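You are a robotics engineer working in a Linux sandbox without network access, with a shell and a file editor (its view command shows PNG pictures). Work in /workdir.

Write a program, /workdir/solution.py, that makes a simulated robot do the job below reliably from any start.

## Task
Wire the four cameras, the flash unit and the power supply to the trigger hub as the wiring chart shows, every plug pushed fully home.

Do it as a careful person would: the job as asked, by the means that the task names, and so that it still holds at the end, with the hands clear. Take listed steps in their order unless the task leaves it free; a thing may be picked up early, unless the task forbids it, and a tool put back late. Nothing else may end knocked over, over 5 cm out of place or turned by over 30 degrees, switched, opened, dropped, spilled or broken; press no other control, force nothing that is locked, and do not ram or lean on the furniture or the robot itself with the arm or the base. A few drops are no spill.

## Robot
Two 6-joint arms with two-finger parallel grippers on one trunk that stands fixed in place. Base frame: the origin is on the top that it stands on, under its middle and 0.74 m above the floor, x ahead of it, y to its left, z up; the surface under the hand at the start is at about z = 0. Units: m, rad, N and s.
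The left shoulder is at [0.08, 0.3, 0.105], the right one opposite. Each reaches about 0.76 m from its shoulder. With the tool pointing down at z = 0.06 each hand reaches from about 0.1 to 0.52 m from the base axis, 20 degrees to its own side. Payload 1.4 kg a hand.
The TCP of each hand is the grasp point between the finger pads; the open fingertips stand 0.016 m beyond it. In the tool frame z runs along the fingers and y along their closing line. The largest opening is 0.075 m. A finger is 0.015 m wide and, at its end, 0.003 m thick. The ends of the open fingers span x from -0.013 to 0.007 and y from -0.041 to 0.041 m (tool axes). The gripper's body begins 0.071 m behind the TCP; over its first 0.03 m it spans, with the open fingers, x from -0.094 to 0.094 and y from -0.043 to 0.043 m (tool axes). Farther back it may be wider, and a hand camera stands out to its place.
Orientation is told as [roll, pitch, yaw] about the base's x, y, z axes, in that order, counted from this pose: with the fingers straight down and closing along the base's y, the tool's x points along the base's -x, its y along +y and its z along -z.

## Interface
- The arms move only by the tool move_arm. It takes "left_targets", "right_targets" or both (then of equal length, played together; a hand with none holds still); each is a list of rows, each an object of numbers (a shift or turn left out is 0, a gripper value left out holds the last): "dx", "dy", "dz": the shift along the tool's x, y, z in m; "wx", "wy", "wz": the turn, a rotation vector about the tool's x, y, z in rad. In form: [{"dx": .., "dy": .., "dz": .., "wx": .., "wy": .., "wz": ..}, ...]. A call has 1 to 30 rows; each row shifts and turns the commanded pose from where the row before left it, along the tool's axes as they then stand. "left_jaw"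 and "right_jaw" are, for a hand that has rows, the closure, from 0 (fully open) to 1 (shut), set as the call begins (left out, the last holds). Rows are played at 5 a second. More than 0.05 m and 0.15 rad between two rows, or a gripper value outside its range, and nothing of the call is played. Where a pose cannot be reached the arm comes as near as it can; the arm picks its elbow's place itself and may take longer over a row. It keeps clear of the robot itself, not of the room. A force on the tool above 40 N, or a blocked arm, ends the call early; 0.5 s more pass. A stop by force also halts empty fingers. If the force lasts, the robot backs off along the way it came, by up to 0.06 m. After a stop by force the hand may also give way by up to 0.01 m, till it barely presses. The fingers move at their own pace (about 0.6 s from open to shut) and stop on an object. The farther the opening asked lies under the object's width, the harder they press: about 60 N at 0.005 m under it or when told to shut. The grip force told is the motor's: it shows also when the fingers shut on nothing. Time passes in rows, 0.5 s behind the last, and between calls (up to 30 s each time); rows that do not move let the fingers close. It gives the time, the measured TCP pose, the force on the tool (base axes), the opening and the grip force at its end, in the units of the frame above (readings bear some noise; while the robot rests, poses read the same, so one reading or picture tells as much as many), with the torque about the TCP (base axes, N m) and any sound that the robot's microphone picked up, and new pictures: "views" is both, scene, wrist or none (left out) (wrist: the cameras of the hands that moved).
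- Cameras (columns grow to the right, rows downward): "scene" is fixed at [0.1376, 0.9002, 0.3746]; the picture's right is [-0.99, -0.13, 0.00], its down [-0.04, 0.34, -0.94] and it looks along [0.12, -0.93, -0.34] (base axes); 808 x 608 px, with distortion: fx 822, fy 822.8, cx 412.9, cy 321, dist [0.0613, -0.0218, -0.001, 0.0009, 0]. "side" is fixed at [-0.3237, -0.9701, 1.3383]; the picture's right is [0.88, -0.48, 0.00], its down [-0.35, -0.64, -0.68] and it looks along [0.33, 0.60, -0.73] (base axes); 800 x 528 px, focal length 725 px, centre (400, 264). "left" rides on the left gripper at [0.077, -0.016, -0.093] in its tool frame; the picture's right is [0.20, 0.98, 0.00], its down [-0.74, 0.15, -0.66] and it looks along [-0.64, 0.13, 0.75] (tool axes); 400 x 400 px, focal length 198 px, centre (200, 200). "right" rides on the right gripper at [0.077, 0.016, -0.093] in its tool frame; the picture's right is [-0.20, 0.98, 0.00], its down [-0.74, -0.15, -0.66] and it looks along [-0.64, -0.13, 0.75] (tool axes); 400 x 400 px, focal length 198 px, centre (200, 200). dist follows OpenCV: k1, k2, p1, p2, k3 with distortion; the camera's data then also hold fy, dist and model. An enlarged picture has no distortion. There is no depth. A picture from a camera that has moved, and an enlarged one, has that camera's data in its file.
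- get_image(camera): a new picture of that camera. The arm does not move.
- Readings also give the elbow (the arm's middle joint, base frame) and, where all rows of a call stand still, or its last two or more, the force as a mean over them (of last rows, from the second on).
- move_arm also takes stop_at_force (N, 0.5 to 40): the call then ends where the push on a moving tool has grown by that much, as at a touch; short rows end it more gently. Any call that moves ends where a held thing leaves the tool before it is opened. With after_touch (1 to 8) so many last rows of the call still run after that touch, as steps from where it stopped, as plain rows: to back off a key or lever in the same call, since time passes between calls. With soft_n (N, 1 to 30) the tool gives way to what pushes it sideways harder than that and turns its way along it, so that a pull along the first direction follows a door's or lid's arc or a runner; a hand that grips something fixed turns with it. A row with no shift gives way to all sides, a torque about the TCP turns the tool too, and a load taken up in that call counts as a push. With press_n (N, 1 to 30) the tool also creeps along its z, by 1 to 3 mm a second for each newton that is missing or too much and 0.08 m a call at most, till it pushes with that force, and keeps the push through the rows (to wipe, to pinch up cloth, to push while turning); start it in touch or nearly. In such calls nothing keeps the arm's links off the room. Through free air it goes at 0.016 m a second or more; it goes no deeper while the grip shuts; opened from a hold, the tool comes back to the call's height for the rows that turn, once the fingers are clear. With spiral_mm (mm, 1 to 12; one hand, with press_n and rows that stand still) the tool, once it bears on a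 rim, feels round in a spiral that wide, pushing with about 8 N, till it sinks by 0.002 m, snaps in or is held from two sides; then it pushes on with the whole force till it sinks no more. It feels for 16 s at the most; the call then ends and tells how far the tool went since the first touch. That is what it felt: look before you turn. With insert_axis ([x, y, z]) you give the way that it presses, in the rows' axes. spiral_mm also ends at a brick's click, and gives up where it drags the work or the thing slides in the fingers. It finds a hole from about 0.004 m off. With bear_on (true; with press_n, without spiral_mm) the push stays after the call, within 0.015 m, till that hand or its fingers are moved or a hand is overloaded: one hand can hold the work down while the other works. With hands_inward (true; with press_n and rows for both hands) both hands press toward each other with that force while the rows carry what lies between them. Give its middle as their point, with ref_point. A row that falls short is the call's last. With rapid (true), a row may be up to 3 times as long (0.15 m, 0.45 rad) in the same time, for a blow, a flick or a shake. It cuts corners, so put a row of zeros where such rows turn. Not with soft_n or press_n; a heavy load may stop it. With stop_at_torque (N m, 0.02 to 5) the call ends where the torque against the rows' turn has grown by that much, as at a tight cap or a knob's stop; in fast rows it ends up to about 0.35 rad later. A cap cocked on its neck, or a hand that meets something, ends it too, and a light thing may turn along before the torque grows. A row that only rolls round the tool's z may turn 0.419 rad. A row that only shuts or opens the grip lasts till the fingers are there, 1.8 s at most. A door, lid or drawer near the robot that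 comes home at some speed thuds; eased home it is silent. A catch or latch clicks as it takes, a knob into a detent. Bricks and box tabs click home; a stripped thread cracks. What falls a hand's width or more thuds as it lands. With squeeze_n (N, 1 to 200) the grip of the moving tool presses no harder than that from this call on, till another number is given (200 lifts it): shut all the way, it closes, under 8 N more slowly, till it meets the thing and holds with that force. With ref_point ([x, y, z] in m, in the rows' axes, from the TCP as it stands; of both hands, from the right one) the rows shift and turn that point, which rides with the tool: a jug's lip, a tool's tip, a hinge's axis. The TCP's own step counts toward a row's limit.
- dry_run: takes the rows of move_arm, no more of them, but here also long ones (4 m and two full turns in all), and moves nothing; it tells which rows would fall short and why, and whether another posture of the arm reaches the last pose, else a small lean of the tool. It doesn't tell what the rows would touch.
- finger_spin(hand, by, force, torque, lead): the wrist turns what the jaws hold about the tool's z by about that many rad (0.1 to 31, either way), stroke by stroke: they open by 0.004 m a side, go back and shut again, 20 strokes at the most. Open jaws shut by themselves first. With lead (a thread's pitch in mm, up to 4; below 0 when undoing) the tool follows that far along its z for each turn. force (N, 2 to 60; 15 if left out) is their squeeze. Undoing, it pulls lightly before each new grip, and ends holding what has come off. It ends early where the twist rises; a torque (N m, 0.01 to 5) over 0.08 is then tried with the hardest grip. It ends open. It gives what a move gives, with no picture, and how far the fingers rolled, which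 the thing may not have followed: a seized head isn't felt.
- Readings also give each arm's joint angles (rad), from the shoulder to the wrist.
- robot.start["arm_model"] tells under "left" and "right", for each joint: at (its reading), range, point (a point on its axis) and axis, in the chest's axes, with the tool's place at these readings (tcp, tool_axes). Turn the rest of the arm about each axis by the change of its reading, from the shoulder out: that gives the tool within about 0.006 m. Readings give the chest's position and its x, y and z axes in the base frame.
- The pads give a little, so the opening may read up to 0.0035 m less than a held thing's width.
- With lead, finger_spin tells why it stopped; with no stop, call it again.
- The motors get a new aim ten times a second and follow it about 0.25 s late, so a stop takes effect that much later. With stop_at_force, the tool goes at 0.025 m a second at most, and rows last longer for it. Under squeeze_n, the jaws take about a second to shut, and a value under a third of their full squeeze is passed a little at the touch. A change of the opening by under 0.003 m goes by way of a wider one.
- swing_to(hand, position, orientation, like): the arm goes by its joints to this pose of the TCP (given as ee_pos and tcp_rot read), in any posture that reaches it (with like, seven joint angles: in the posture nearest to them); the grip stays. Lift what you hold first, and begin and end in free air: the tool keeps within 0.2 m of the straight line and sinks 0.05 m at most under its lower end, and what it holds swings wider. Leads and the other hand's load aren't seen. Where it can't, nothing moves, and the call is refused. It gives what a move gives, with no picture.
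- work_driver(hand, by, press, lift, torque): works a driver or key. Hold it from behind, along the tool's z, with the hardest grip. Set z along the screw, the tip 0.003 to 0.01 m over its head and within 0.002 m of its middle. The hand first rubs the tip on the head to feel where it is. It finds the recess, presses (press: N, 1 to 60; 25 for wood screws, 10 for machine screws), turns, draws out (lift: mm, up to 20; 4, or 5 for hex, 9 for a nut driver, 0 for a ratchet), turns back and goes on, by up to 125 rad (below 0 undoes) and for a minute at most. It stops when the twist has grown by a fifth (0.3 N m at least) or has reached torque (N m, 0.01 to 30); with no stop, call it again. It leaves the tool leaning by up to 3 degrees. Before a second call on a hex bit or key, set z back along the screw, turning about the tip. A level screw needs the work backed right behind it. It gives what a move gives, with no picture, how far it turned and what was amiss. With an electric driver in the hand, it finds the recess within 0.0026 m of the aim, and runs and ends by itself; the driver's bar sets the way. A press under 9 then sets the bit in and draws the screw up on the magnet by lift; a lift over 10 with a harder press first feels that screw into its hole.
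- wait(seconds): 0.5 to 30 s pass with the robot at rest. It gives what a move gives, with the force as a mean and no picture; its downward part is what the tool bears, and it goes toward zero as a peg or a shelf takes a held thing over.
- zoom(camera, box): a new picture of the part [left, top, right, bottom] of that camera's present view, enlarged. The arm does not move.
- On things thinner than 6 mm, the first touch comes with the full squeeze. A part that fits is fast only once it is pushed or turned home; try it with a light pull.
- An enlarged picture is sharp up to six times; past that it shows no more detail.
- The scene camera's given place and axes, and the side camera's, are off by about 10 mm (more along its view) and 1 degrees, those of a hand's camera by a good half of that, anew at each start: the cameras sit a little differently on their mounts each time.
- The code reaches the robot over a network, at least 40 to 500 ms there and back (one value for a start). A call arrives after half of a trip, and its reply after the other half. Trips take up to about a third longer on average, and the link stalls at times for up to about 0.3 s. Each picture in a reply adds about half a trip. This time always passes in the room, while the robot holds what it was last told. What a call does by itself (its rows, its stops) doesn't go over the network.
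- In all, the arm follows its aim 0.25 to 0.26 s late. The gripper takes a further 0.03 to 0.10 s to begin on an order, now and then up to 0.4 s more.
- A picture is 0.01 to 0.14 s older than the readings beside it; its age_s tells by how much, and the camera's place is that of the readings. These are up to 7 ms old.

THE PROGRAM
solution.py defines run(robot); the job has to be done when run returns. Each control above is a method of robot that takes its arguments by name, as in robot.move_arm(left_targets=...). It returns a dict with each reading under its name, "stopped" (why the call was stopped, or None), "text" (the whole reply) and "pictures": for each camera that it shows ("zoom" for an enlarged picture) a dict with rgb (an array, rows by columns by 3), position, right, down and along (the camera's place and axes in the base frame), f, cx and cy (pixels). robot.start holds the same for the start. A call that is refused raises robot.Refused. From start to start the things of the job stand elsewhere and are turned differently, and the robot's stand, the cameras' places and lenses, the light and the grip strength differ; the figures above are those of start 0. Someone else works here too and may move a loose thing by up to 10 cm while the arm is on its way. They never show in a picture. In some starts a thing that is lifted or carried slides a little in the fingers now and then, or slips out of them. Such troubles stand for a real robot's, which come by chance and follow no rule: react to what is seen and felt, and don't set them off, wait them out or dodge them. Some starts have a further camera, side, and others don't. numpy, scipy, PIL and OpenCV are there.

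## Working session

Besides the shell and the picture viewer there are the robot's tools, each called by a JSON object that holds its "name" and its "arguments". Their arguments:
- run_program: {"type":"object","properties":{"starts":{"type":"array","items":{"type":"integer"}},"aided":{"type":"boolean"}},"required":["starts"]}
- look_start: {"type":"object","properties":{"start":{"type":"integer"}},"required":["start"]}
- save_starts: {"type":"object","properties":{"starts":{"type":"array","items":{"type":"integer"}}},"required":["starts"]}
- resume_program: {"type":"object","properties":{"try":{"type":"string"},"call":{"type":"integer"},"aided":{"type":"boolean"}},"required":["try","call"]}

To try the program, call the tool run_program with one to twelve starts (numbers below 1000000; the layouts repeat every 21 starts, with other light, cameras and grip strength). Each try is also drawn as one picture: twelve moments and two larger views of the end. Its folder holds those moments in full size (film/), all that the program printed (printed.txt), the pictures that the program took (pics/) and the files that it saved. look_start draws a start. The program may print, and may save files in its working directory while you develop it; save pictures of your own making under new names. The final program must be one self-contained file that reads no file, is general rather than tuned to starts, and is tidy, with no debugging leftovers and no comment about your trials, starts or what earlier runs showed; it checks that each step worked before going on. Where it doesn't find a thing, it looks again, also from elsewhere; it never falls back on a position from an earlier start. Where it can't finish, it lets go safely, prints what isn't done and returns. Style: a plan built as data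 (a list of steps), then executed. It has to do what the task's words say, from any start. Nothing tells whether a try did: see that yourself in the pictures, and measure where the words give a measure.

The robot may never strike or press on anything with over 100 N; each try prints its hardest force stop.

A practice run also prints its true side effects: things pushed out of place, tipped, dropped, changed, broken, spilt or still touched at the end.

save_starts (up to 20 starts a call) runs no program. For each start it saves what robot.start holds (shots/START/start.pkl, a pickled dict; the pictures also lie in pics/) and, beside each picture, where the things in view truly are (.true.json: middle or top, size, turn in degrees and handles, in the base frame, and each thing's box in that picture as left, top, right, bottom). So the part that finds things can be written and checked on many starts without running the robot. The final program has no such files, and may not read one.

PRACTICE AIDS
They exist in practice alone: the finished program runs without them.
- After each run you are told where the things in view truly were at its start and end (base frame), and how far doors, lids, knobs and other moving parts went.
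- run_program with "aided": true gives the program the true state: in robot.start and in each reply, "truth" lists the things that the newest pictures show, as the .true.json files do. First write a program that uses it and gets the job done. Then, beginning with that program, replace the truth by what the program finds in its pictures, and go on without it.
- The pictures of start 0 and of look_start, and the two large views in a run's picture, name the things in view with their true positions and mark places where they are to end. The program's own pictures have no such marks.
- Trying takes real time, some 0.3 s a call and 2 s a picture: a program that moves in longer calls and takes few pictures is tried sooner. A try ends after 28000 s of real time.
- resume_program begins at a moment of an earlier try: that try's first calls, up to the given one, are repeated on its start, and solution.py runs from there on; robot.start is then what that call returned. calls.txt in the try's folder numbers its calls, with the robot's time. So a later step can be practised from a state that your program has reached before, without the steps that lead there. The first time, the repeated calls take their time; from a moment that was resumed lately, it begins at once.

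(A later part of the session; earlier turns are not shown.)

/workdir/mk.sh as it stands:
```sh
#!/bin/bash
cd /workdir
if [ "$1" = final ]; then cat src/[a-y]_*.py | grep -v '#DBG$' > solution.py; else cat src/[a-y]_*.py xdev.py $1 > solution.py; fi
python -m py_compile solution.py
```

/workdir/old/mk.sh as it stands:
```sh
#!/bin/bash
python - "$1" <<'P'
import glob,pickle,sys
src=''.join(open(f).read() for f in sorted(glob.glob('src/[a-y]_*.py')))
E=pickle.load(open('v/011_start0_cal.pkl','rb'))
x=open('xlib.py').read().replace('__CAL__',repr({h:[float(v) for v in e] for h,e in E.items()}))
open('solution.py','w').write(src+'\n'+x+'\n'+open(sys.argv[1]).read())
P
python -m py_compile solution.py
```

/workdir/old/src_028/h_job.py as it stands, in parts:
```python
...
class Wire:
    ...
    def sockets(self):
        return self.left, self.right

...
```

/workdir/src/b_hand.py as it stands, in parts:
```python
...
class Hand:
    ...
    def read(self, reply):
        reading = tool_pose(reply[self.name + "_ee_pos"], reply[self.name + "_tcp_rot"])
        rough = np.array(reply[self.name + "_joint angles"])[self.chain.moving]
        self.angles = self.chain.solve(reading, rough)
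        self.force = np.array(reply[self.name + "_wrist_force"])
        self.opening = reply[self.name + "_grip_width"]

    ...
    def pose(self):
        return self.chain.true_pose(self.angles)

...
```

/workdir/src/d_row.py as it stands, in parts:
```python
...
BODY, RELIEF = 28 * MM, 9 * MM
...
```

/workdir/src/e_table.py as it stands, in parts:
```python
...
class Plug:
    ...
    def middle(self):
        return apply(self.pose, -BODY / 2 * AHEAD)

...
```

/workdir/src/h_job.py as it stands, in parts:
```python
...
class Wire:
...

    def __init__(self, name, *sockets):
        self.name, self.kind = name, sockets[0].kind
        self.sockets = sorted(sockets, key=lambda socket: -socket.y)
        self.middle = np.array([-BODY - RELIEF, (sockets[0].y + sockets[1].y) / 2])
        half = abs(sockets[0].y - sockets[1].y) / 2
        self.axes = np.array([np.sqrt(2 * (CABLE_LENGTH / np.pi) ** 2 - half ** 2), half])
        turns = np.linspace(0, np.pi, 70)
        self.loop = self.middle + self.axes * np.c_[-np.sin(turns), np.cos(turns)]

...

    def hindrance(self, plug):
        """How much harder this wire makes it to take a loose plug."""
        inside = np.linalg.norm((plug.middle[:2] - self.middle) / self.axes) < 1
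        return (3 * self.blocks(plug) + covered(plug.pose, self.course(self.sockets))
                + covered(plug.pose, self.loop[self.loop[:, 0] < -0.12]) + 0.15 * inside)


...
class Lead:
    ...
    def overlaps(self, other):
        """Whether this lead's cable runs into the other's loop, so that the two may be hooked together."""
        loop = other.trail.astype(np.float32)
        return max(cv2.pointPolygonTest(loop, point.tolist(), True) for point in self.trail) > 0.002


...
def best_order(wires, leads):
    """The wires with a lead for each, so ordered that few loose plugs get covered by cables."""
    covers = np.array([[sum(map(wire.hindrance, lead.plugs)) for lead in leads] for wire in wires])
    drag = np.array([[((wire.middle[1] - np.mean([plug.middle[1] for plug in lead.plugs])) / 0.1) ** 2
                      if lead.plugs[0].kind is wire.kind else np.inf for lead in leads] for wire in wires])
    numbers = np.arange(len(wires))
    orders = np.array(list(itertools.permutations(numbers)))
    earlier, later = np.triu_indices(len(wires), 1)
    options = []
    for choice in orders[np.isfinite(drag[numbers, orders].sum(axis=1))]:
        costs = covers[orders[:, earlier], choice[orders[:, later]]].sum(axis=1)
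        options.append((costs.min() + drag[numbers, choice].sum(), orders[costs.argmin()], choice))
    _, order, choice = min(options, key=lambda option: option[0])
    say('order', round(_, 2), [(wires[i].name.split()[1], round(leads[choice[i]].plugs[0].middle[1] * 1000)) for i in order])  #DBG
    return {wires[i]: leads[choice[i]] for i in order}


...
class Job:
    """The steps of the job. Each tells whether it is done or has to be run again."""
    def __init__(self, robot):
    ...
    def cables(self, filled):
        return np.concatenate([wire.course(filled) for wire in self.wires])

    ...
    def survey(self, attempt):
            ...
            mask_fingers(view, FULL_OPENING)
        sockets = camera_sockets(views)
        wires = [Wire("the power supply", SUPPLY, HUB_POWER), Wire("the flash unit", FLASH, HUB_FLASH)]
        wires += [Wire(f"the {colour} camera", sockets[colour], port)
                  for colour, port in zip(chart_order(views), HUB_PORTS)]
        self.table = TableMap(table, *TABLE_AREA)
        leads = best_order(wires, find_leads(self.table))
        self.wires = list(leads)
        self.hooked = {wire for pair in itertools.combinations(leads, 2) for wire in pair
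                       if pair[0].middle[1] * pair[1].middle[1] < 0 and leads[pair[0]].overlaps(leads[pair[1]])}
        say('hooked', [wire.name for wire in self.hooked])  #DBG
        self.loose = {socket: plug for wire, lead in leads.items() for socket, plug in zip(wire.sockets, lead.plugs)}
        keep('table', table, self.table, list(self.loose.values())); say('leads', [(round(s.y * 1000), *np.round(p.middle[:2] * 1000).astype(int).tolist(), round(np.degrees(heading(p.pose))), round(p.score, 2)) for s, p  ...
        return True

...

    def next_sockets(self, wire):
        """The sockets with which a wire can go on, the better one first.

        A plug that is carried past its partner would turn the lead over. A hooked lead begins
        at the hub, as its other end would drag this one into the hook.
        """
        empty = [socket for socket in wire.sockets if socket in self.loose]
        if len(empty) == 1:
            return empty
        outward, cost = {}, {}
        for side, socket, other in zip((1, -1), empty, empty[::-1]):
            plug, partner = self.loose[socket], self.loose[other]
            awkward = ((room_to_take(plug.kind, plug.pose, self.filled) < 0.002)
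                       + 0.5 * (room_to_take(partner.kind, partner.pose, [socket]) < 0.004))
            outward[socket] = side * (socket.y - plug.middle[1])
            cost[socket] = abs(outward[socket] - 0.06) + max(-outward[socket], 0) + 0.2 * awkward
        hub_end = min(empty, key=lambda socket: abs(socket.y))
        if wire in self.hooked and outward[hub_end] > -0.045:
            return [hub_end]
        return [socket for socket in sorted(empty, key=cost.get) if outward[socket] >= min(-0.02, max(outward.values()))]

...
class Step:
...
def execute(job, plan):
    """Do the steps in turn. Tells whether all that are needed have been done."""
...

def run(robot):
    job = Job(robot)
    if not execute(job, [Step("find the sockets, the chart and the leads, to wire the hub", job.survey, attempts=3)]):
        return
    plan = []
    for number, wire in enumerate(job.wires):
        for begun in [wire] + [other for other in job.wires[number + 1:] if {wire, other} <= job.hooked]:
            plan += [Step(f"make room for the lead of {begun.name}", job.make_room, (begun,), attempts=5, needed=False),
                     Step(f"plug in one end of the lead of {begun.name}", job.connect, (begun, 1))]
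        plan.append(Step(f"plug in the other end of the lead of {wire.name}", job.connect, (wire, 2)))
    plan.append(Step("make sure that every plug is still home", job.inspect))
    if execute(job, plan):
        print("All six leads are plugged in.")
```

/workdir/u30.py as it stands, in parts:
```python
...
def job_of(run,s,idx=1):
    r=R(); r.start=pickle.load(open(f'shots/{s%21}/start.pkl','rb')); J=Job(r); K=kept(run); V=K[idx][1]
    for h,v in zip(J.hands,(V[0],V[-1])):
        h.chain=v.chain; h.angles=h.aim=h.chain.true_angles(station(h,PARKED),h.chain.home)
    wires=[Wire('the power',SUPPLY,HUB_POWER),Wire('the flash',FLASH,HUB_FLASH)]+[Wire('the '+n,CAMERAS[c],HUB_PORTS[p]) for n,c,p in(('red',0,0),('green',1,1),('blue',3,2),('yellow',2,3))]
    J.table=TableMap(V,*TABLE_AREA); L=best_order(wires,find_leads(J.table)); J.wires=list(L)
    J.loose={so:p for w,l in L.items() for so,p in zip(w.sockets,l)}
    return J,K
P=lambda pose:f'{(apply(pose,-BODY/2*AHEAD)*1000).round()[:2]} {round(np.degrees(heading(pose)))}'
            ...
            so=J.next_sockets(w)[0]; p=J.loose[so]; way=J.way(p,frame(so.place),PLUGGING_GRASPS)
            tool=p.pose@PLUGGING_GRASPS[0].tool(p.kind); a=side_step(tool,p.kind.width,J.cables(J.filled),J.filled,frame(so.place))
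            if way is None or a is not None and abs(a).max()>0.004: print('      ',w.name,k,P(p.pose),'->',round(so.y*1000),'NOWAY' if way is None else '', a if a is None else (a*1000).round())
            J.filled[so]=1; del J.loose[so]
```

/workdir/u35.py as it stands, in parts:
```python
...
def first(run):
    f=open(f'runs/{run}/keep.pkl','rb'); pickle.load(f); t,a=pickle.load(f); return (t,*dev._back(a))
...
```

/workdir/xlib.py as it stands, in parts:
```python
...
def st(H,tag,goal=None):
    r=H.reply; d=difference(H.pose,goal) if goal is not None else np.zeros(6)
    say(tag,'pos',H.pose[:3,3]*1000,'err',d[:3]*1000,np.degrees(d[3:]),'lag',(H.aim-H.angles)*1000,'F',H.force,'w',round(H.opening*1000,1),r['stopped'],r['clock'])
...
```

View /workdir/v/a.png

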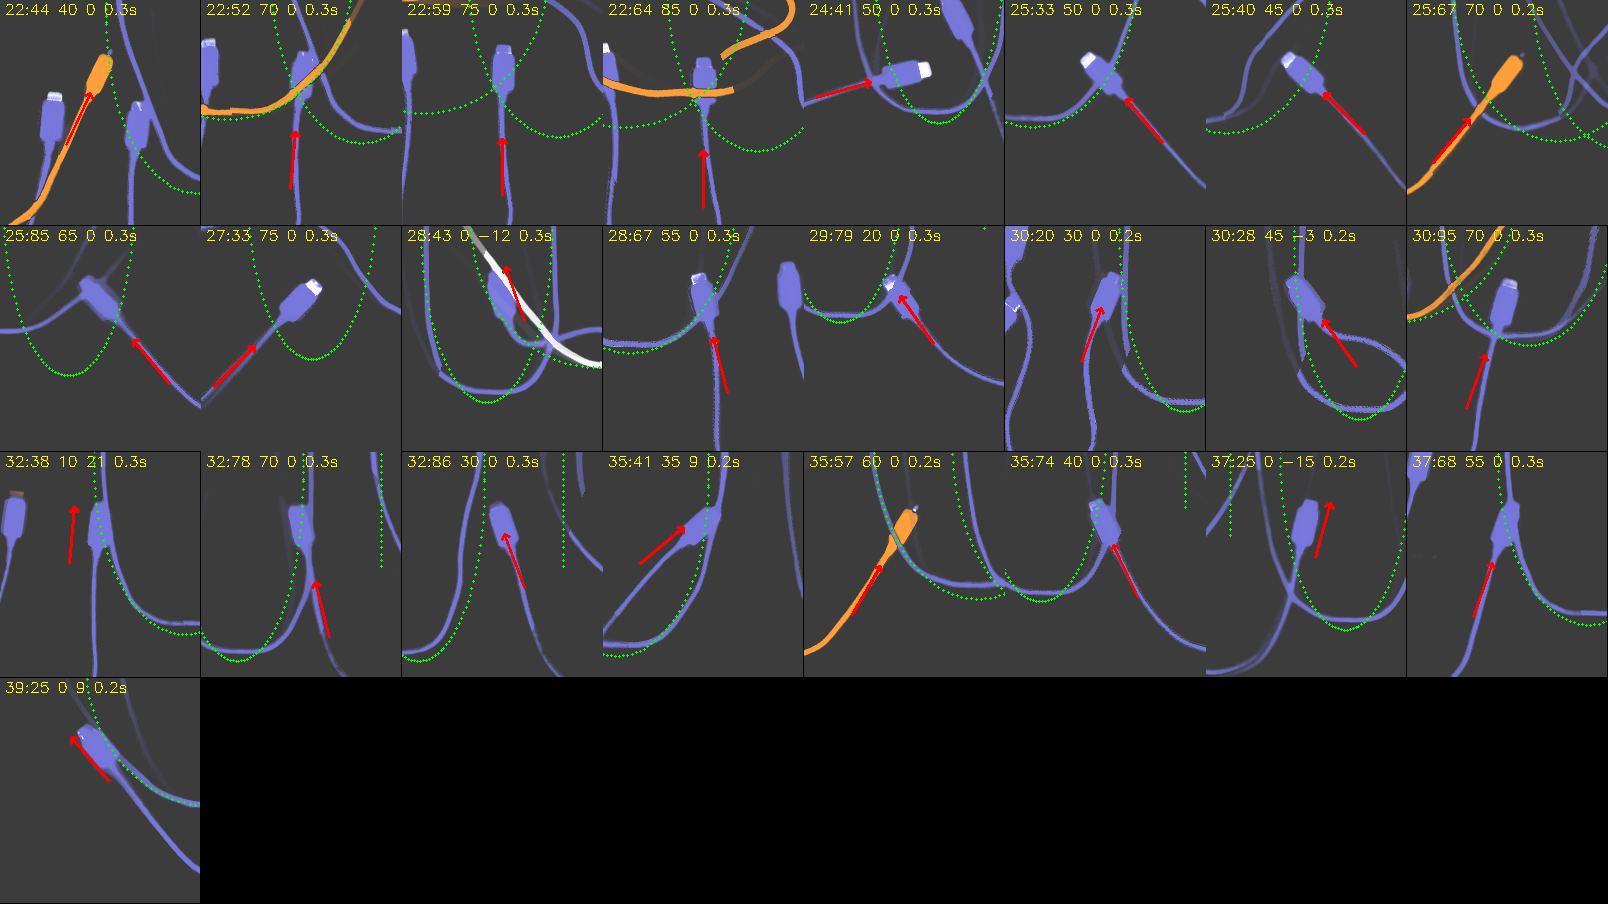

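```bash
cd /workdir && python - <<'E'
s=open('u30.py').read()
s=s.replace("for so,p in zip(w.sockets,l)}","for so,p in zip(w.sockets,l.plugs)}\n    J.hooked={wire for pair in itertools.combinations(L, 2) for wire in pair if pair[0].middle[1] * pair[1].middle[1] < 0 and L[pair[0]].overlaps(L[pair[1]])}; print('hooked',[(w.name,J.next_sockets(w)[0].name) for w in J.hooked])")
a=s.index("            tool=p.pose@PLUGGING"); b=s.index("            J.filled[so]=1")
s=s[:a]+"            if way is None: print('      ',w.name,k,P(p.pose),'NOWAY')\n"+s[b:]
open('u30.py','w').write(s)
E
python u30.py 030_start22 030_start25 030_start27 030_start28 029_start0 030_start24 030_start32 029_start5 2>&1 | grep -v pairing | cut -c1-170; grep -h "^order" runs/030_start{22,25,27,28}/dbg.txt; ./mk.sh; mkdir -p old/src_031; cp src/* old/src_031/
```

```text
== 030_start22
order 14.08 [('yellow', -26), ('green', 95), ('blue', -168), ('flash', -290), ('red', 210), ('power', 241)]
hooked []
    the green blocks POWER [-55. 172.] -5 -> [-82. 172.] -6 partner [-50. 241.] -5 0.3
    the red blocks the supply's OUT [-50. 241.] -5 -> [-57. 279.] 6 partner [-82. 172.] -6 0.4
== 030_start25
order 10.4 [('yellow', -23), ('green', 201), ('power', 254), ('red', 89), ('blue', -148), ('flash', -328)]
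hooked [('the yellow', 'CAM 4'), ('the red', 'CAM 1')]
== 030_start27
order 7.93 [('yellow', -44), ('green', 91), ('blue', -43), ('flash', -313), ('red', 237), ('power', 350)]
hooked [('the blue', 'CAM 3'), ('the green', 'CAM 2')]
== 030_start28
order 7.67 [('yellow', -141), ('flash', -208), ('blue', 69), ('red', 215), ('green', 85), ('power', 375)]
hooked []
== 029_start0
order 9.11 [('yellow', -5), ('green', 79), ('red', 194), ('power', 379), ('blue', -165), ('flash', -316)]
hooked [('the green', 'CAM 2'), ('the yellow', 'camera 3 from the left')]
== 030_start24
order 10.21 [('yellow', 30), ('red', 200), ('green', 72), ('power', 412), ('blue', -128), ('flash', -303)]
hooked [('the green', 'CAM 2'), ('the yellow', 'camera 3 from the left')]
       the power 0 [ 12. 344.] 0 NOWAY
== 030_start32
order 9.62 [('yellow', -20), ('green', 92), ('red', 230), ('power', 336), ('blue', -174), ('flash', -298)]
hooked [('the green', 'CAM 2'), ('the yellow', 'CAM 4')]
    the yellow blocks CAM 3 [ -39. -174.] -5 -> [ -95. -174.] -6 partner [ -49. -241.] -10 0.4
       the yellow 1 [-66. -83.] -20 NOWAY
== 029_start5
order 8.35 [('red', 197), ('green', 102), ('power', 279), ('yellow', -161), ('blue', -46), ('flash', -286)]
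hooked [('the blue', 'CAM 3'), ('the green', 'CAM 2')]
       the yellow 1 [ -24. -229.] 0 NOWAY
order 10.52 [('yellow', -26), ('green', 95), ('power', 241), ('red', 210), ('blue', -168), ('flash', -290)]
order 7.41 [('yellow', -23), ('red', 201), ('green', 89), ('power', 254), ('blue', -148), ('flash', -328)]
order 6.69 [('yellow', -44), ('green', 91), ('blue', -43), ('flash', -313), ('red', 237), ('power', 350)]
order 6.67 [('yellow', -141), ('flash', -208), ('blue', 69), ('red', 215), ('green', 85), ('power', 375)]
```

```bash
cd /workdir && python - <<'E'
p='src/h_job.py'; s=open(p).read()
def rep(a,b):
    global s
    assert s.count(a)==1,(s.count(a),a)
    s=s.replace(a,b)
rep('''    def __init__(self, name, *sockets):
        self.name, self.kind = name, sockets[0].kind
        self.sockets = sorted(sockets, key=lambda socket: -socket.y)
        self.middle = np.array([-BODY - RELIEF, (sockets[0].y + sockets[1].y) / 2])
        half = abs(sockets[0].y - sockets[1].y) / 2
''','''    def __init__(self, name, device, port):
        self.name, self.kind, self.port = name, port.kind, port
        self.sockets = sorted((device, port), key=lambda socket: -socket.y)
        self.middle = np.array([-BODY - RELIEF, (device.y + port.y) / 2])
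        half = abs(device.y - port.y) / 2
''')
rep('''    def hindrance(self, plug):
''','''    def strain(self, other):
        """From 0 on, how taut this wire's cable and another's would be if they were hooked together."""
        return max(np.ptp([socket.y for socket in self.sockets + other.sockets]) - 0.3, 0) / 0.025

    def hindrance(self, plug):
''')
rep('''    """The wires with a lead for each, so ordered that few loose plugs get covered by cables."""
''','''    """The wires with a lead for each, so that few loose plugs get covered by cables and no cable is drawn taut."""
''')
rep('''        options.append((costs.min() + drag[numbers, choice].sum(), orders[costs.argmin()], choice))
''','''        strain = sum(wires[i].strain(wires[j]) for i, j in zip(earlier, later)
                     if leads[choice[i]].overlaps(leads[choice[j]]))
        options.append((costs.min() + drag[numbers, choice].sum() + strain, orders[costs.argmin()], choice))
''')
rep('''        return max(cv2.pointPolygonTest(loop, point.tolist(), True) for point in self.trail) > 0.002
''','''        return max(cv2.pointPolygonTest(loop, point.tolist(), True) for point in self.trail) > 0.004
''')
rep('''        self.hooked = {wire for pair in itertools.combinations(leads, 2) for wire in pair
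                       if pair[0].middle[1] * pair[1].middle[1] < 0 and leads[pair[0]].overlaps(leads[pair[1]])}
''','''        self.hooked = {wire for one, other in itertools.combinations(wires, 2) for wire in (one, other)
                       if one.strain(other) > 0 and leads[one].overlaps(leads[other])}
''')
rep('''    def next_sockets(self, wire):
        """The sockets with which a wire can go on, the better one first.

        A plug that is carried past its partner would turn the lead over. A hooked lead begins
        at the hub, as its other end would drag this one into the hook.
        """
        empty = [socket for socket in wire.sockets if socket in self.loose]
        if len(empty) == 1:
            return empty
''','''    def begins_at_hub(self, wire):
        """Whether a lead's end for the hub goes in first, lest the other end drag it into a hook."""
        return (wire in self.hooked
                and np.sign(wire.port.y) * (wire.port.y - self.loose[wire.port].middle[1]) < 0.045)

    def next_sockets(self, wire):
        """The sockets with which a wire can go on, the better one first.

        A plug that is carried past its partner would turn the lead over.
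        """
        empty = [socket for socket in wire.sockets if socket in self.loose]
        if len(empty) == 1:
            return empty
        if self.begins_at_hub(wire):
            return [wire.port]
''')
rep('''        hub_end = min(empty, key=lambda socket: abs(socket.y))
        if wire in self.hooked and outward[hub_end] > -0.045:
            return [hub_end]
''','')
a=s.index('def run(robot):')
s=s[:a]+'''def wiring_plan(job):
    """The steps for the leads, one after the other; but hooked leads get their first ends plugged in together."""
    plan, together = [], [wire for wire in job.wires if job.begins_at_hub(wire)]
    for wire in job.wires:
        for begun in together[together.index(wire):] if wire in together else [wire]:
            plan += [Step(f"make room for the lead of {begun.name}", job.make_room, (begun,), attempts=5, needed=False),
                     Step(f"plug in one end of the lead of {begun.name}", job.connect, (begun, 1))]
        plan.append(Step(f"plug in the other end of the lead of {wire.name}", job.connect, (wire, 2)))
    return plan + [Step("make sure that every plug is still home", job.inspect)]


def run(robot):
    job = Job(robot)
    survey = Step("find the sockets, the chart and the leads, to wire the hub", job.survey, attempts=3)
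    if execute(job, [survey]) and execute(job, wiring_plan(job)):
        print("All six leads are plugged in.")
'''
open(p,'w').write(s)
s=open('u30.py').read()
s=s.replace("if pair[0].middle[1] * pair[1].middle[1] < 0 and","if pair[0].strain(pair[1])>0 and").replace("print('hooked',[(w.name,J.next_sockets(w)[0].name) for w in J.hooked])","print('hooked',[(w.name,J.begins_at_hub(w)) for w in J.hooked], [st.text.split()[2][0]+':'+st.text.split()[-1] for st in wiring_plan(J) if st.text[0]=='p'])")
open('u30.py','w').write(s)
E
python u30.py 030_start25 030_start27 029_start0 030_start24 030_start32 029_start5 2>&1 | grep -v pairing | cut -c1-210; ./mk.sh; cp src/* old/src_031/
```

```text
== 030_start25
order 11.63 [('yellow', -23), ('red', 201), ('green', 89), ('power', 254), ('blue', -148), ('flash', -328)]
hooked [('the yellow', np.True_), ('the green', np.True_)] ['o:yellow', 'o:green', 't:yellow', 'o:red', 't:red', 'o:green', 't:green', 'o:power', 't:power', 'o:blue', 't:blue', 'o:flash', 't:flash']
== 030_start27
order 10.2 [('green', 91), ('blue', -44), ('yellow', -43), ('flash', -313), ('red', 237), ('power', 350)]
hooked [('the yellow', np.True_), ('the green', np.True_)] ['o:green', 'o:yellow', 't:green', 'o:blue', 't:blue', 'o:yellow', 't:yellow', 'o:flash', 't:flash', 'o:red', 't:red', 'o:power', 't:power']
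== 029_start0
order 10.31 [('yellow', -5), ('green', 79), ('red', 194), ('power', 379), ('blue', -165), ('flash', -316)]
hooked [('the green', np.True_), ('the yellow', np.False_)] ['o:yellow', 't:yellow', 'o:green', 't:green', 'o:red', 't:red', 'o:power', 't:power', 'o:blue', 't:blue', 'o:flash', 't:flash']
== 030_start24
order 11.41 [('yellow', 30), ('red', 200), ('green', 72), ('power', 412), ('blue', -128), ('flash', -303)]
hooked [('the yellow', np.False_), ('the green', np.True_)] ['o:yellow', 't:yellow', 'o:red', 't:red', 'o:green', 't:green', 'o:power', 't:power', 'o:blue', 't:blue', 'o:flash', 't:flash']
       the power 0 [ 12. 344.] 0 NOWAY
== 030_start32
order 10.82 [('yellow', -20), ('green', 92), ('red', 230), ('power', 336), ('blue', -174), ('flash', -298)]
hooked [('the yellow', np.True_), ('the green', np.True_)] ['o:yellow', 'o:green', 't:yellow', 'o:green', 't:green', 'o:red', 't:red', 'o:power', 't:power', 'o:blue', 't:blue', 'o:flash', 't:flash']
    the yellow blocks CAM 3 [ -39. -174.] -5 -> [ -95. -174.] -6 partner [ -49. -241.] -10 0.3
       the yellow 1 [-66. -83.] -20 NOWAY
== 029_start5
order 8.35 [('red', 197), ('green', 102), ('power', 279), ('yellow', -161), ('blue', -46), ('flash', -286)]
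hooked [] ['o:red', 't:red', 'o:green', 't:green', 'o:power', 't:power', 'o:yellow', 't:yellow', 'o:blue', 't:blue', 'o:flash', 't:flash']
       the yellow 1 [ -24. -229.] 0 NOWAY
```

{"name": "run_program", "arguments": {"starts": [43,48,46,49,42,45,53,47,57,59,61,62]}}

```text
start 43: the program ran to its end; ended at 1867 s after 1087 calls; force stops 0; side effects: none; picture: runs/031_start43/film.png
truly, at the start (base frame, m): power lead middle [0.277, 0.259, 0.004]; power plug middle [0.384, 0.283, 0.006], turned -95.0 degrees; power plug middle [0.377, 0.216, 0.006], turned -95.0 degrees; sync lead middle [0.196, -0.233, 0.003]; sync plug middle [0.307, -0.251, 0.006], turned -117.0 degrees; sync plug middle [0.276, -0.312, 0.006], turned -117.0 degrees; data lead middle [0.211, 0.23, 0.003]; data plug middle [0.319, 0.252, 0.006], turned -97.0 degrees; data plug middle [0.311, 0.185, 0.006], turned -97.0 degrees; data lead middle [0.285, 0.14, 0.003]; data plug middle [0.399, 0.138, 0.006], turned -116.0 degrees; data plug middle [0.369, 0.077, 0.006], turned -116.0 degrees; data lead middle [0.224, -0.013, 0.005]; data plug middle [0.334, 0.017, 0.006], turned -94.0 degrees; data plug middle [0.322, -0.049, 0.006], turned -91.0 degrees; data lead middle [0.198, -0.104, 0.004]
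truly, at the end (base frame, m): power lead middle [0.329, 0.24, 0.029]; power plug middle [0.421, 0.34, 0.05], turned -90.0 degrees; power plug middle [0.421, 0.14, 0.05], turned -90.0 degrees; sync lead middle [0.196, -0.233, 0.003]; sync plug middle [0.307, -0.251, 0.006], turned -117.0 degrees; sync plug middle [0.276, -0.312, 0.006], turned -117.0 degrees; data lead middle [0.325, 0.184, 0.027]; data plug middle [0.421, 0.268, 0.05], turned -90.0 degrees; data plug middle [0.421, 0.1, 0.05], turned -90.0 degrees; data lead middle [0.324, 0.123, 0.025]; data plug middle [0.421, 0.205, 0.05], turned -90.0 degrees; data plug middle [0.421, 0.06, 0.05], turned -90.0 degrees; data lead middle [0.328, -0.082, 0.024]; data plug middle [0.421, -0.02, 0.05], turned -90.0 degrees; data plug middle [0.419, -0.124, 0.049], turned -93.0 degrees; data lead middle [0.32, -0.165, 0.016]
plug in the other end of the lead of the blue camera: the fingers do not hold the plug by its sides
plug in the other end of the lead of the blue camera: the plug lies otherwise than it seemed
plug in the other end of the lead of the blue camera: the fingers did not get hold of the plug alone
plug in the other end of the lead of the blue camera: the plug lies otherwise than it seemed
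plug in the other end of the lead of the blue camera: the fingers did not get hold of the plug alone
plug in the other end of the lead of the blue camera: the fingers did not get hold of the plug alone
plug in the other end of the lead of the blue camera: the fingers did not get hold of the plug alone
plug in the other end of the lead of the blue camera: the fingers did not get hold of the plug alone
plug in the other end of the lead of the blue camera: the fingers did not get hold of the plug alone
plug in the other end of the lead of the blue camera: the fingers did not get hold of the plug alone
plug in the other end of the lead of the blue camera: no hand can take the plug as it lies
plug in the other end of the lead of the blue camera: no hand can take the plug as it lies
Not done: plug in the other end of the lead of the blue camera; plug in one end of the lead of the flash unit; plug in the other end of the lead of the flash unit; make sure that every plug is still home

start 48: the program ran to its end; ended at 1066 s after 660 calls; force stops 0; side effects: none; picture: runs/031_start48/film.png
truly, at the start (base frame, m): power lead middle [0.234, 0.338, 0.003]; power plug middle [0.328, 0.394, 0.006], turned -76.0 degrees; power plug middle [0.344, 0.33, 0.006], turned -82.0 degrees; sync lead middle [0.273, -0.335, 0.003]; sync plug middle [0.364, -0.27, 0.006], turned -73.0 degrees; sync plug middle [0.385, -0.335, 0.006], turned -73.0 degrees; data lead middle [0.225, 0.239, 0.003]; data plug middle [0.321, 0.28, 0.006], turned -86.0 degrees; data plug middle [0.336, 0.219, 0.006], turned -89.0 degrees; data lead middle [0.24, 0.067, 0.004]; data plug middle [0.328, 0.133, 0.006], turned -71.0 degrees; data plug middle [0.349, 0.069, 0.006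], turned -72.0 degrees; data lead middle [0.216, 0.002, 0.004]; data plug middle [0.326, 0.001, 0.006], turned -107.0 degrees; data plug middle [0.303, -0.063, 0.006], turned -109.0 degrees; data lead middle [0.327, -0.089, 0.003]
truly, at the end (base frame, m): power lead middle [0.234, 0.338, 0.003]; power plug middle [0.328, 0.394, 0.006], turned -76.0 degrees; power plug middle [0.344, 0.33, 0.006], turned -82.0 degrees; sync lead middle [0.316, -0.146, 0.015]; sync plug middle [0.423, -0.06, 0.05], turned -91.0 degrees; sync plug middle [0.374, -0.297, 0.006], turned -149.0 degrees; data lead middle [0.225, 0.239, 0.003]; data plug middle [0.321, 0.28, 0.006], turned -86.0 degrees; data plug middle [0.336, 0.219, 0.006], turned -89.0 degrees; data lead middle [0.327, 0.114, 0.027]; data plug middle [0.421, 0.205, 0.05], turned -90.0 degrees; data plug middle [0.421, 0.06, 0.05], turned -90.0 degrees; data lead middle [0.342, -0.028, 0.029]; data plug middle [0.421, -0.02, 0.05], turned -90.0 degrees; data plug middle [0.421, -0.125, 0.05], turned -90.0 degrees; data lead middle [0.35, -0.109, 0.032]
plug in the other end of the lead of the blue camera: the fingers did not get hold of the plug alone
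plug in the other end of the lead of the yellow camera: the lead is caught

start 46: the program ran to its end; ended at 383 s after 198 calls; force stops 0; side effects: none; picture: runs/031_start46/film.png
truly, at the start (base frame, m): power lead middle [0.228, 0.423, 0.003]; power plug middle [0.334, 0.394, 0.006], turned -124.0 degrees; power plug middle [0.296, 0.337, 0.006], turned -122.0 degrees; sync lead middle [0.261, -0.239, 0.003]; sync plug middle [0.36, -0.187, 0.006], turned -80.0 degrees; sync plug middle [0.371, -0.254, 0.006], turned -80.0 degrees; data lead middle [0.287, 0.327, 0.003]; data plug middle [0.395, 0.342, 0.006], turned -101.0 degrees; data plug middle [0.383, 0.275, 0.006], turned -100.0 degrees; data lead middle [0.23, 0.153, 0.004]; data plug middle [0.31, 0.23, 0.006], turned -64.0 degrees; data plug middle [0.338, 0.167, 0.006], turned -63.0 degrees; data lead middle [0.266, 0.09, 0.004]; data plug middle [0.373, 0.118, 0.006], turned -94.0 degrees; data plug middle [0.368, 0.051, 0.006], turned -94.0 degrees; data lead middle [0.207, -0.057, 0.003]
truly, at the end (base frame, m): power lead middle [0.228, 0.423, 0.003]; power plug middle [0.334, 0.394, 0.006], turned -124.0 degrees; power plug middle [0.296, 0.337, 0.006], turned -122.0 degrees; sync lead middle [0.261, -0.239, 0.003]; sync plug middle [0.36, -0.187, 0.006], turned -80.0 degrees; sync plug middle [0.371, -0.254, 0.006], turned -80.0 degrees; data lead middle [0.287, 0.327, 0.003]; data plug middle [0.395, 0.342, 0.006], turned -101.0 degrees; data plug middle [0.383, 0.275, 0.006], turned -100.0 degrees; data lead middle [0.23, 0.153, 0.004]; data plug middle [0.31, 0.23, 0.006], turned -64.0 degrees; data plug middle [0.338, 0.167, 0.006], turned -63.0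 degrees; data lead middle [0.266, 0.09, 0.004]; data plug middle [0.373, 0.118, 0.006], turned -94.0 degrees; data plug middle [0.368, 0.051, 0.006], turned -94.0 degrees; data lead middle [0.207, -0.057, 0.003]
find the sockets, the chart and the leads, to wire the hub: a power plug is not to be seen
find the sockets, the chart and the leads, to wire the hub: the chart could not be read
find the sockets, the chart and the leads, to wire the hub: a power plug is not to be seen
Not done: find the sockets, the chart and the leads, to wire the hub

start 49: the program ran to its end; ended at 322 s after 182 calls; force stops 0; side effects: none; picture: runs/031_start49/film.png
truly, at the start (base frame, m): power lead middle [0.278, 0.301, 0.003]; power plug middle [0.387, 0.316, 0.006], turned -100.0 degrees; power plug middle [0.375, 0.249, 0.006], turned -100.0 degrees; sync lead middle [0.288, -0.321, 0.003]; sync plug middle [0.392, -0.267, 0.006], turned -90.0 degrees; sync plug middle [0.392, -0.335, 0.006], turned -90.0 degrees; data lead middle [0.272, 0.077, 0.003]; data plug middle [0.348, 0.156, 0.006], turned -62.0 degrees; data plug middle [0.38, 0.097, 0.006], turned -61.0 degrees; data lead middle [0.215, -0.025, 0.003]; data plug middle [0.312, 0.026, 0.006], turned -76.0 degrees; data plug middle [0.323, -0.039, 0.006], turned -80.0 degrees; data lead middle [0.326, -0.065, 0.003]; data plug middle [0.41, 0.011, 0.006], turned -107.0 degrees; data plug middle [0.39, -0.055, 0.006], turned -107.0 degrees; data lead middle [0.207, -0.262, 0.003]
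truly, at the end (base frame, m): power lead middle [0.278, 0.301, 0.003]; power plug middle [0.387, 0.316, 0.006], turned -100.0 degrees; power plug middle [0.375, 0.249, 0.006], turned -100.0 degrees; sync lead middle [0.308, -0.343, 0.014]; sync plug middle [0.392, -0.267, 0.006], turned -87.0 degrees; sync plug middle [0.423, -0.36, 0.049], turned -90.0 degrees; data lead middle [0.272, 0.077, 0.003]; data plug middle [0.348, 0.156, 0.006], turned -62.0 degrees; data plug middle [0.38, 0.097, 0.006], turned -61.0 degrees; data lead middle [0.215, -0.025, 0.003]; data plug middle [0.312, 0.026, 0.006], turned -76.0 degrees; data plug middle [0.323, -0.039, 0.006], turned -80.0 degrees; data lead middle [0.326, -0.065, 0.003]; data plug middle [0.41, 0.011, 0.006], turned -107.0 degrees; data plug middle [0.39, -0.055, 0.006], turned -107.0 degrees; data lead middle [0.321, -0.172, 0.025]

start 42: the program ran to its end; ended at 708 s after 433 calls; force stops 0; side effects: none; picture: runs/031_start42/film.png
truly, at the start (base frame, m): power lead middle [0.245, 0.35, 0.003]; power plug middle [0.329, 0.421, 0.006], turned -68.0 degrees; power plug middle [0.355, 0.358, 0.006], turned -68.0 degrees; sync lead middle [0.253, -0.32, 0.003]; sync plug middle [0.356, -0.275, 0.006], turned -84.0 degrees; sync plug middle [0.362, -0.343, 0.006], turned -84.0 degrees; data lead middle [0.176, 0.259, 0.003]; data plug middle [0.284, 0.237, 0.006], turned -120.0 degrees; data plug middle [0.25, 0.178, 0.006], turned -120.0 degrees; data lead middle [0.216, 0.138, 0.003]; data plug middle [0.327, 0.121, 0.006], turned -122.0 degrees; data plug middle [0.291, 0.063, 0.006], turned -122.0 degrees; data lead middle [0.279, 0.052, 0.003]; data plug middle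 [0.387, 0.037, 0.006], turned -116.0 degrees; data plug middle [0.358, -0.024, 0.006], turned -116.0 degrees; data lead middle [0.256, -0.184, 0.003]
truly, at the end (base frame, m): power lead middle [0.245, 0.35, 0.003]; power plug middle [0.329, 0.421, 0.006], turned -68.0 degrees; power plug middle [0.355, 0.358, 0.006], turned -68.0 degrees; sync lead middle [0.253, -0.32, 0.003]; sync plug middle [0.356, -0.275, 0.006], turned -84.0 degrees; sync plug middle [0.362, -0.343, 0.006], turned -84.0 degrees; data lead middle [0.176, 0.259, 0.003]; data plug middle [0.284, 0.237, 0.006], turned -120.0 degrees; data plug middle [0.25, 0.181, 0.006], turned -119.0 degrees; data lead middle [0.324, 0.125, 0.026]; data plug middle [0.421, 0.205, 0.05], turned -90.0 degrees; data plug middle [0.421, 0.06, 0.05], turned -90.0 degrees; data lead middle [0.321, -0.072, 0.025]; data plug middle [0.421, -0.02, 0.049], turned -90.0 degrees; data plug middle [0.421, -0.125, 0.05], turned -91.0 degrees; data lead middle [0.256, -0.184, 0.003]
nd of the lead of the red camera: the left arm stopped: out of reach
the left arm stopped: out of reach
the left arm stopped: out of reach
the left arm stopped: out of reach
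plug in one end of the lead of the red camera: the left arm stopped: out of reach
the left arm stopped: out of reach
the left arm stopped: out of reach
the left arm stopped: out of reach
plug in one end of the lead of the red camera: the left arm stopped: out of reach
the left arm stopped: out of reach
the left arm stopped: out of reach
the left arm stopped: out of reach
plug in one end of the lead of the red camera: the left arm stopped: out of reach
the left arm stopped: out of reach
the left arm stopped: out of reach
the left arm stopped: out of reach
plug in one end of the lead of the red camera: the left arm stopped: out of reach
the left arm stopped: out of reach
the left arm stopped: out of reach
the left arm stopped: out of reach
plug in one end of the lead of the red camera: the left arm stopped: out of reach
the left arm stopped: out of reach
the left arm stopped: out of reach
the left arm stopped: out of reach
plug in one end of the lead of the red camera: the left arm stopped: out of reach
the left arm stopped: out of reach
the left arm stopped: out of reach
the left arm stopped: out of reach
plug in one end of the lead of the red camera: the left arm stopped: out of reach
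the left arm stopped: out of reach
the left arm stopped: out of reach
the left arm stopped: out of reach
plug in one end of the lead of the red camera: the left arm stopped: out of reach
the left arm stopped: out of reach
the left arm stopped: out of reach
the left arm stopped: out of reach
plug in one end of the lead of the red camera: the left arm stopped: out of reach
the left arm stopped: out of reach
the left arm stopped: out of reach
the left arm stopped: out of reach
plug in one end of the lead of the red camera: the left arm stopped: out of reach
the left arm stopped: out of reach
the left arm stopped: out of reach
the left arm stopped: out of reach
Not done: plug in one end of the lead of the red camera; plug in the other end of the lead of the red camera; plug in one end of the lead of the power supply; plug in the other end of the lead of the power supply; plug in one end of the lead of the blue camera; plug in the other end of the lead of the blue camera; plug in one end of the lead of the flash unit; plug in the other end of the lead of the flash unit; make sure that every plug is still home

start 45: the program ran to its end; ended at 1087 s after 643 calls; force stops 0; side effects: none; picture: runs/031_start45/film.png
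truly, at the start (base frame, m): power lead middle [0.342, 0.419, 0.003]; power plug middle [0.446, 0.455, 0.006], turned -89.0 degrees; power plug middle [0.447, 0.387, 0.006], turned -89.0 degrees; sync lead middle [0.233, -0.321, 0.003]; sync plug middle [0.329, -0.263, 0.006], turned -76.0 degrees; sync plug middle [0.345, -0.329, 0.006], turned -76.0 degrees; data lead middle [0.277, 0.152, 0.004]; data plug middle [0.34, 0.241, 0.006], turned -54.0 degrees; data plug middle [0.38, 0.186, 0.006], turned -53.0 degrees; data lead middle [0.256, 0.117, 0.004]; data plug middle [0.364, 0.115, 0.006], turned -109.0 degrees; data plug middle [0.345, 0.054, 0.006], turned -109.0 degrees; data lead middle [0.307, 0.038, 0.003]; data plug middle [0.411, 0.072, 0.006], turned -90.0 degrees; data plug middle [0.411, 0.004, 0.006], turned -90.0 degrees; data lead middle [0.261, -0.165, 0.003]
truly, at the end (base frame, m): power lead middle [0.329, 0.24, 0.028]; power plug middle [0.421, 0.34, 0.049], turned -90.0 degrees; power plug middle [0.421, 0.14, 0.049], turned -90.0 degrees; sync lead middle [0.305, -0.144, 0.015]; sync plug middle [0.422, -0.06, 0.049], turned -90.0 degrees; sync plug middle [0.343, -0.303, 0.006], turned -157.0 degrees; data lead middle [0.325, 0.184, 0.027]; data plug middle [0.421, 0.268, 0.05], turned -90.0 degrees; data plug middle [0.421, 0.1, 0.05], turned -90.0 degrees; data lead middle [0.324, 0.132, 0.025]; data plug middle [0.421, 0.205, 0.05], turned -90.0 degrees; data plug middle [0.421, 0.06, 0.05], turned -90.0 degrees; data lead middle [0.321, -0.072, 0.025]; data plug middle [0.421, -0.02, 0.05], turned -90.0 degrees; data plug middle [0.421, -0.125, 0.049], turned -90.0 degrees; data lead middle [0.33, -0.084, 0.028]
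plug in the other end of the lead of the green camera: the fingers do not hold the plug by its sides

start 53: the program ran to its end; ended at 1123 s after 598 calls; force stops 0; side effects: none; picture: runs/031_start53/film.png
truly, at the start (base frame, m): power lead middle [0.206, 0.323, 0.029]; power plug middle [0.296, 0.383, 0.006], turned 17.0 degrees; power plug middle [0.305, 0.302, 0.01], turned -13.0 degrees; sync lead middle [0.257, -0.306, 0.003]; sync plug middle [0.357, -0.256, 0.006], turned -82.0 degrees; sync plug middle [0.367, -0.324, 0.006], turned -82.0 degrees; data lead middle [0.247, 0.249, 0.003]; data plug middle [0.355, 0.27, 0.006], turned -97.0 degrees; data plug middle [0.346, 0.203, 0.006], turned -96.0 degrees; data lead middle [0.221, 0.089, 0.004]; data plug middle [0.321, 0.133, 0.006], turned -84.0 degrees; data plug middle [0.328, 0.067, 0.006], turned -84.0 degrees; data lead middle [0.279, 0.025, 0.003]; data plug middle [0.388, 0.023, 0.006], turned -107.0 degrees; data plug middle [0.367, -0.041, 0.006], turned -109.0 degrees; data lead middle [0.288, -0.152, 0.003]
truly, at the end (base frame, m): power lead middle [0.328, 0.241, 0.035]; power plug middle [0.421, 0.34, 0.05], turned -90.0 degrees; power plug middle [0.421, 0.14, 0.05], turned -136.0 degrees; sync lead middle [0.312, -0.144, 0.015]; sync plug middle [0.423, -0.06, 0.05], turned -91.0 degrees; sync plug middle [0.363, -0.298, 0.006], turned -151.0 degrees; data lead middle [0.325, 0.184, 0.027]; data plug middle [0.421, 0.268, 0.05], turned -90.0 degrees; data plug middle [0.421, 0.1, 0.05], turned -90.0 degrees; data lead middle [0.324, 0.129, 0.025]; data plug middle [0.421, 0.205, 0.05], turned -90.0 degrees; data plug middle [0.421, 0.06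, 0.05], turned -90.0 degrees; data lead middle [0.323, -0.08, 0.022]; data plug middle [0.421, -0.02, 0.049], turned -90.0 degrees; data plug middle [0.42, -0.126, 0.049], turned -87.0 degrees; data lead middle [0.331, -0.085, 0.027]

start 47: the program ran to its end; ended at 1584 s after 839 calls; force stops 0; side effects: none; picture: runs/031_start47/film.png
truly, at the start (base frame, m): power lead middle [0.205, 0.285, 0.004]; power plug middle [0.309, 0.32, 0.006], turned -91.0 degrees; power plug middle [0.31, 0.251, 0.006], turned -90.0 degrees; sync lead middle [0.249, -0.243, 0.003]; sync plug middle [0.361, -0.246, 0.006], turned -109.0 degrees; sync plug middle [0.338, -0.31, 0.006], turned -109.0 degrees; data lead middle [0.294, 0.229, 0.003]; data plug middle [0.403, 0.24, 0.006], turned -102.0 degrees; data plug middle [0.389, 0.174, 0.006], turned -102.0 degrees; data lead middle [0.238, 0.144, 0.03]; data plug middle [0.352, 0.147, 0.009], turned -20.0 degrees; data plug middle [0.291, 0.058, 0.012], turned -52.0 degrees; data lead middle [0.248, 0.029, 0.003]; data plug middle [0.353, -0.004, 0.006], turned -124.0 degrees; data plug middle [0.313, -0.058, 0.006], turned -126.0 degrees; data lead middle [0.303, -0.155, 0.003]
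truly, at the end (base frame, m): power lead middle [0.329, 0.24, 0.028]; power plug middle [0.421, 0.34, 0.049], turned -90.0 degrees; power plug middle [0.421, 0.14, 0.05], turned -90.0 degrees; sync lead middle [0.304, -0.139, 0.015]; sync plug middle [0.423, -0.06, 0.05], turned -91.0 degrees; sync plug middle [0.34, -0.296, 0.006], turned -156.0 degrees; data lead middle [0.326, 0.185, 0.024]; data plug middle [0.421, 0.268, 0.05], turned -90.0 degrees; data plug middle [0.421, 0.1, 0.049], turned -92.0 degrees; data lead middle [0.333, 0.115, 0.023]; data plug middle [0.421, 0.205, 0.05], turned -90.0 degrees; data plug middle [0.421, 0.06, 0.05], turned -90.0 degrees; data lead middle [0.334, -0.095, 0.034]; data plug middle [0.421, 0.02, 0.05], turned -90.0 degrees; data plug middle [0.42, -0.187, 0.049], turned -94.0 degrees; data lead middle [0.322, -0.084, 0.023]
plug in the other end of the lead of the green camera: the lead is caught
plug in the other end of the lead of the green camera: the lead is caught
plug in the other end of the lead of the blue camera: the right arm stopped: stopped in row 11 (right hand): the arm was blocked; the commanded pose is now the measured one
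plug in the other end of the lead of the blue camera: no hand can take the plug as it lies

start 57: the program ran to its end; ended at 971 s after 562 calls; force stops 0; side effects: none; picture: runs/031_start57/film.png
truly, at the start (base frame, m): power lead middle [0.204, 0.357, 0.003]; power plug middle [0.313, 0.376, 0.006], turned -98.0 degrees; power plug middle [0.303, 0.308, 0.006], turned -98.0 degrees; sync lead middle [0.284, -0.363, 0.003]; sync plug middle [0.354, -0.276, 0.006], turned -57.0 degrees; sync plug middle [0.392, -0.333, 0.006], turned -57.0 degrees; data lead middle [0.183, 0.223, 0.003]; data plug middle [0.285, 0.26, 0.006], turned -88.0 degrees; data plug middle [0.288, 0.192, 0.006], turned -88.0 degrees; data lead middle [0.303, 0.127, 0.003]; data plug middle [0.384, 0.2, 0.006], turned -66.0 degrees; data plug middle [0.412, 0.138, 0.006], turned -66.0 degrees; data lead middle [0.264, -0.091, 0.004]; data plug middle [0.333, -0.006, 0.006], turned -58.0 degrees; data plug middle [0.369, -0.064, 0.006], turned -57.0 degrees; data lead middle [0.213, -0.113, 0.003]
truly, at the end (base frame, m): power lead middle [0.329, 0.24, 0.03]; power plug middle [0.421, 0.34, 0.05], turned -90.0 degrees; power plug middle [0.421, 0.14, 0.05], turned -90.0 degrees; sync lead middle [0.317, -0.147, 0.015]; sync plug middle [0.423, -0.06, 0.05], turned -90.0 degrees; sync plug middle [0.378, -0.296, 0.006], turned -147.0 degrees; data lead middle [0.325, 0.184, 0.027]; data plug middle [0.421, 0.268, 0.05], turned -90.0 degrees; data plug middle [0.421, 0.1, 0.05], turned -90.0 degrees; data lead middle [0.324, 0.132, 0.025]; data plug middle [0.421, 0.205, 0.05], turned -90.0 degrees; data plug middle [0.421, 0.06, 0.05], turned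 -90.0 degrees; data lead middle [0.321, -0.072, 0.024]; data plug middle [0.421, -0.02, 0.05], turned -90.0 degrees; data plug middle [0.421, -0.125, 0.049], turned -90.0 degrees; data lead middle [0.331, -0.083, 0.028]

start 59: the program ran to its end; ended at 1170 s after 556 calls; force stops 0; side effects: none; picture: runs/031_start59/film.png
truly, at the start (base frame, m): power lead middle [0.224, 0.394, 0.003]; power plug middle [0.333, 0.39, 0.006], turned -110.0 degrees; power plug middle [0.31, 0.326, 0.006], turned -110.0 degrees; sync lead middle [0.227, -0.32, 0.003]; sync plug middle [0.317, -0.254, 0.006], turned -71.0 degrees; sync plug middle [0.339, -0.318, 0.006], turned -71.0 degrees; data lead middle [0.249, 0.259, 0.003]; data plug middle [0.359, 0.256, 0.006], turned -110.0 degrees; data plug middle [0.336, 0.192, 0.006], turned -110.0 degrees; data lead middle [0.275, 0.094, 0.003]; data plug middle [0.379, 0.13, 0.006], turned -89.0 degrees; data plug middle [0.38, 0.062, 0.006], turned -89.0 degrees; data lead middle [0.22, 0.019, 0.004]; data plug middle [0.331, 0.021, 0.006], turned -104.0 degrees; data plug middle [0.31, -0.042, 0.006], turned -109.0 degrees; data lead middle [0.23, -0.099, 0.003]
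truly, at the end (base frame, m): power lead middle [0.329, 0.24, 0.029]; power plug middle [0.421, 0.34, 0.05], turned -90.0 degrees; power plug middle [0.421, 0.14, 0.05], turned -91.0 degrees; sync lead middle [0.304, -0.14, 0.015]; sync plug middle [0.423, -0.06, 0.05], turned -91.0 degrees; sync plug middle [0.339, -0.299, 0.006], turned -157.0 degrees; data lead middle [0.325, 0.184, 0.027]; data plug middle [0.421, 0.268, 0.05], turned -90.0 degrees; data plug middle [0.421, 0.1, 0.05], turned -90.0 degrees; data lead middle [0.324, 0.131, 0.025]; data plug middle [0.421, 0.205, 0.05], turned -90.0 degrees; data plug middle [0.421, 0.06, 0.05], turned -90.0 degrees; data lead middle [0.33, -0.084, 0.029]; data plug middle [0.421, 0.02, 0.05], turned -90.0 degrees; data plug middle [0.421, -0.188, 0.05], turned -90.0 degrees; data lead middle [0.321, -0.071, 0.025]

start 61: the program ran to its end; ended at 1229 s after 714 calls; force stops 0; side effects: none; picture: runs/031_start61/film.png
truly, at the start (base frame, m): power lead middle [0.273, 0.349, 0.003]; power plug middle [0.38, 0.376, 0.006], turned -94.0 degrees; power plug middle [0.375, 0.308, 0.006], turned -94.0 degrees; sync lead middle [0.183, -0.255, 0.003]; sync plug middle [0.295, -0.244, 0.006], turned -102.0 degrees; sync plug middle [0.28, -0.311, 0.006], turned -102.0 degrees; data lead middle [0.194, 0.249, 0.004]; data plug middle [0.303, 0.253, 0.006], turned -106.0 degrees; data plug middle [0.286, 0.188, 0.006], turned -107.0 degrees; data lead middle [0.267, 0.179, 0.003]; data plug middle [0.376, 0.191, 0.006], turned -102.0 degrees; data plug middle [0.361, 0.124, 0.006], turned -102.0 degrees; data lead middle [0.283, 0.02, 0.003]; data plug middle [0.386, 0.057,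 0.006], turned -89.0 degrees; data plug middle [0.388, -0.011, 0.006], turned -89.0 degrees; data lead middle [0.179, -0.119, 0.003]
truly, at the end (base frame, m): power lead middle [0.328, 0.239, 0.03]; power plug middle [0.421, 0.34, 0.049], turned -90.0 degrees; power plug middle [0.421, 0.14, 0.049], turned -90.0 degrees; sync lead middle [0.288, -0.131, 0.015]; sync plug middle [0.423, -0.06, 0.05], turned -91.0 degrees; sync plug middle [0.287, -0.297, 0.006], turned -170.0 degrees; data lead middle [0.326, 0.172, 0.028]; data plug middle [0.421, 0.268, 0.05], turned -89.0 degrees; data plug middle [0.421, 0.1, 0.05], turned -90.0 degrees; data lead middle [0.326, 0.149, 0.026]; data plug middle [0.421, 0.205, 0.05], turned -90.0 degrees; data plug middle [0.421, 0.06, 0.05], turned -90.0 degrees; data lead middle [0.322, -0.066, 0.025]; data plug middle [0.421, -0.02, 0.05], turned -90.0 degrees; data plug middle [0.421, -0.125, 0.05], turned -90.0 degrees; data lead middle [0.33, -0.085, 0.03]
plug in the other end of the lead of the red camera: the plug sits too deep in the fingers
plug in the other end of the lead of the blue camera: the fingers do not hold the plug by its sides
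plug in the other end of the lead of the blue camera: the fingers do not hold the plug by its sides

start 62: the program ran to its end; ended at 1041 s after 583 calls; force stops 0; side effects: none; picture: runs/031_start62/film.png
truly, at the start (base frame, m): power lead middle [0.229, 0.239, 0.003]; power plug middle [0.338, 0.258, 0.006], turned -98.0 degrees; power plug middle [0.328, 0.191, 0.006], turned -98.0 degrees; sync lead middle [0.291, -0.424, 0.003]; sync plug middle [0.39, -0.372, 0.006], turned -80.0 degrees; sync plug middle [0.402, -0.439, 0.006], turned -80.0 degrees; data lead middle [0.17, 0.096, 0.003]; data plug middle [0.277, 0.074, 0.006], turned -120.0 degrees; data plug middle [0.243, 0.015, 0.006], turned -120.0 degrees; data lead middle [0.278, 0.042, 0.003]; data plug middle [0.38, 0.097, 0.006], turned -118.0 degrees; data plug middle [0.348, 0.037, 0.006], turned -119.0 degrees; data lead middle [0.28, -0.068, 0.003]; data plug middle [0.385, -0.034, 0.006], turned -90.0 degrees; data plug middle [0.384, -0.102, 0.006], turned -90.0 degrees; data lead middle [0.239, -0.205, 0.003]
truly, at the end (base frame, m): power lead middle [0.329, 0.14, 0.029]; power plug middle [0.421, 0.24, 0.05], turned -90.0 degrees; power plug middle [0.421, 0.04, 0.05], turned -90.0 degrees; sync lead middle [0.319, -0.247, 0.016]; sync plug middle [0.423, -0.16, 0.05], turned -90.0 degrees; sync plug middle [0.384, -0.393, 0.006], turned -145.0 degrees; data lead middle [0.345, 0.048, 0.034]; data plug middle [0.421, 0.168, 0.05], turned -89.0 degrees; data plug middle [0.421, 0.0, 0.05], turned -90.0 degrees; data lead middle [0.337, 0.003, 0.027]; data plug middle [0.421, 0.105, 0.05], turned -90.0 degrees; data plug middle [0.421, -0.04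, 0.05], turned -91.0 degrees; data lead middle [0.321, -0.173, 0.025]; data plug middle [0.421, -0.12, 0.05], turned -90.0 degrees; data plug middle [0.421, -0.225, 0.05], turned -90.0 degrees; data lead middle [0.33, -0.184, 0.029]
```

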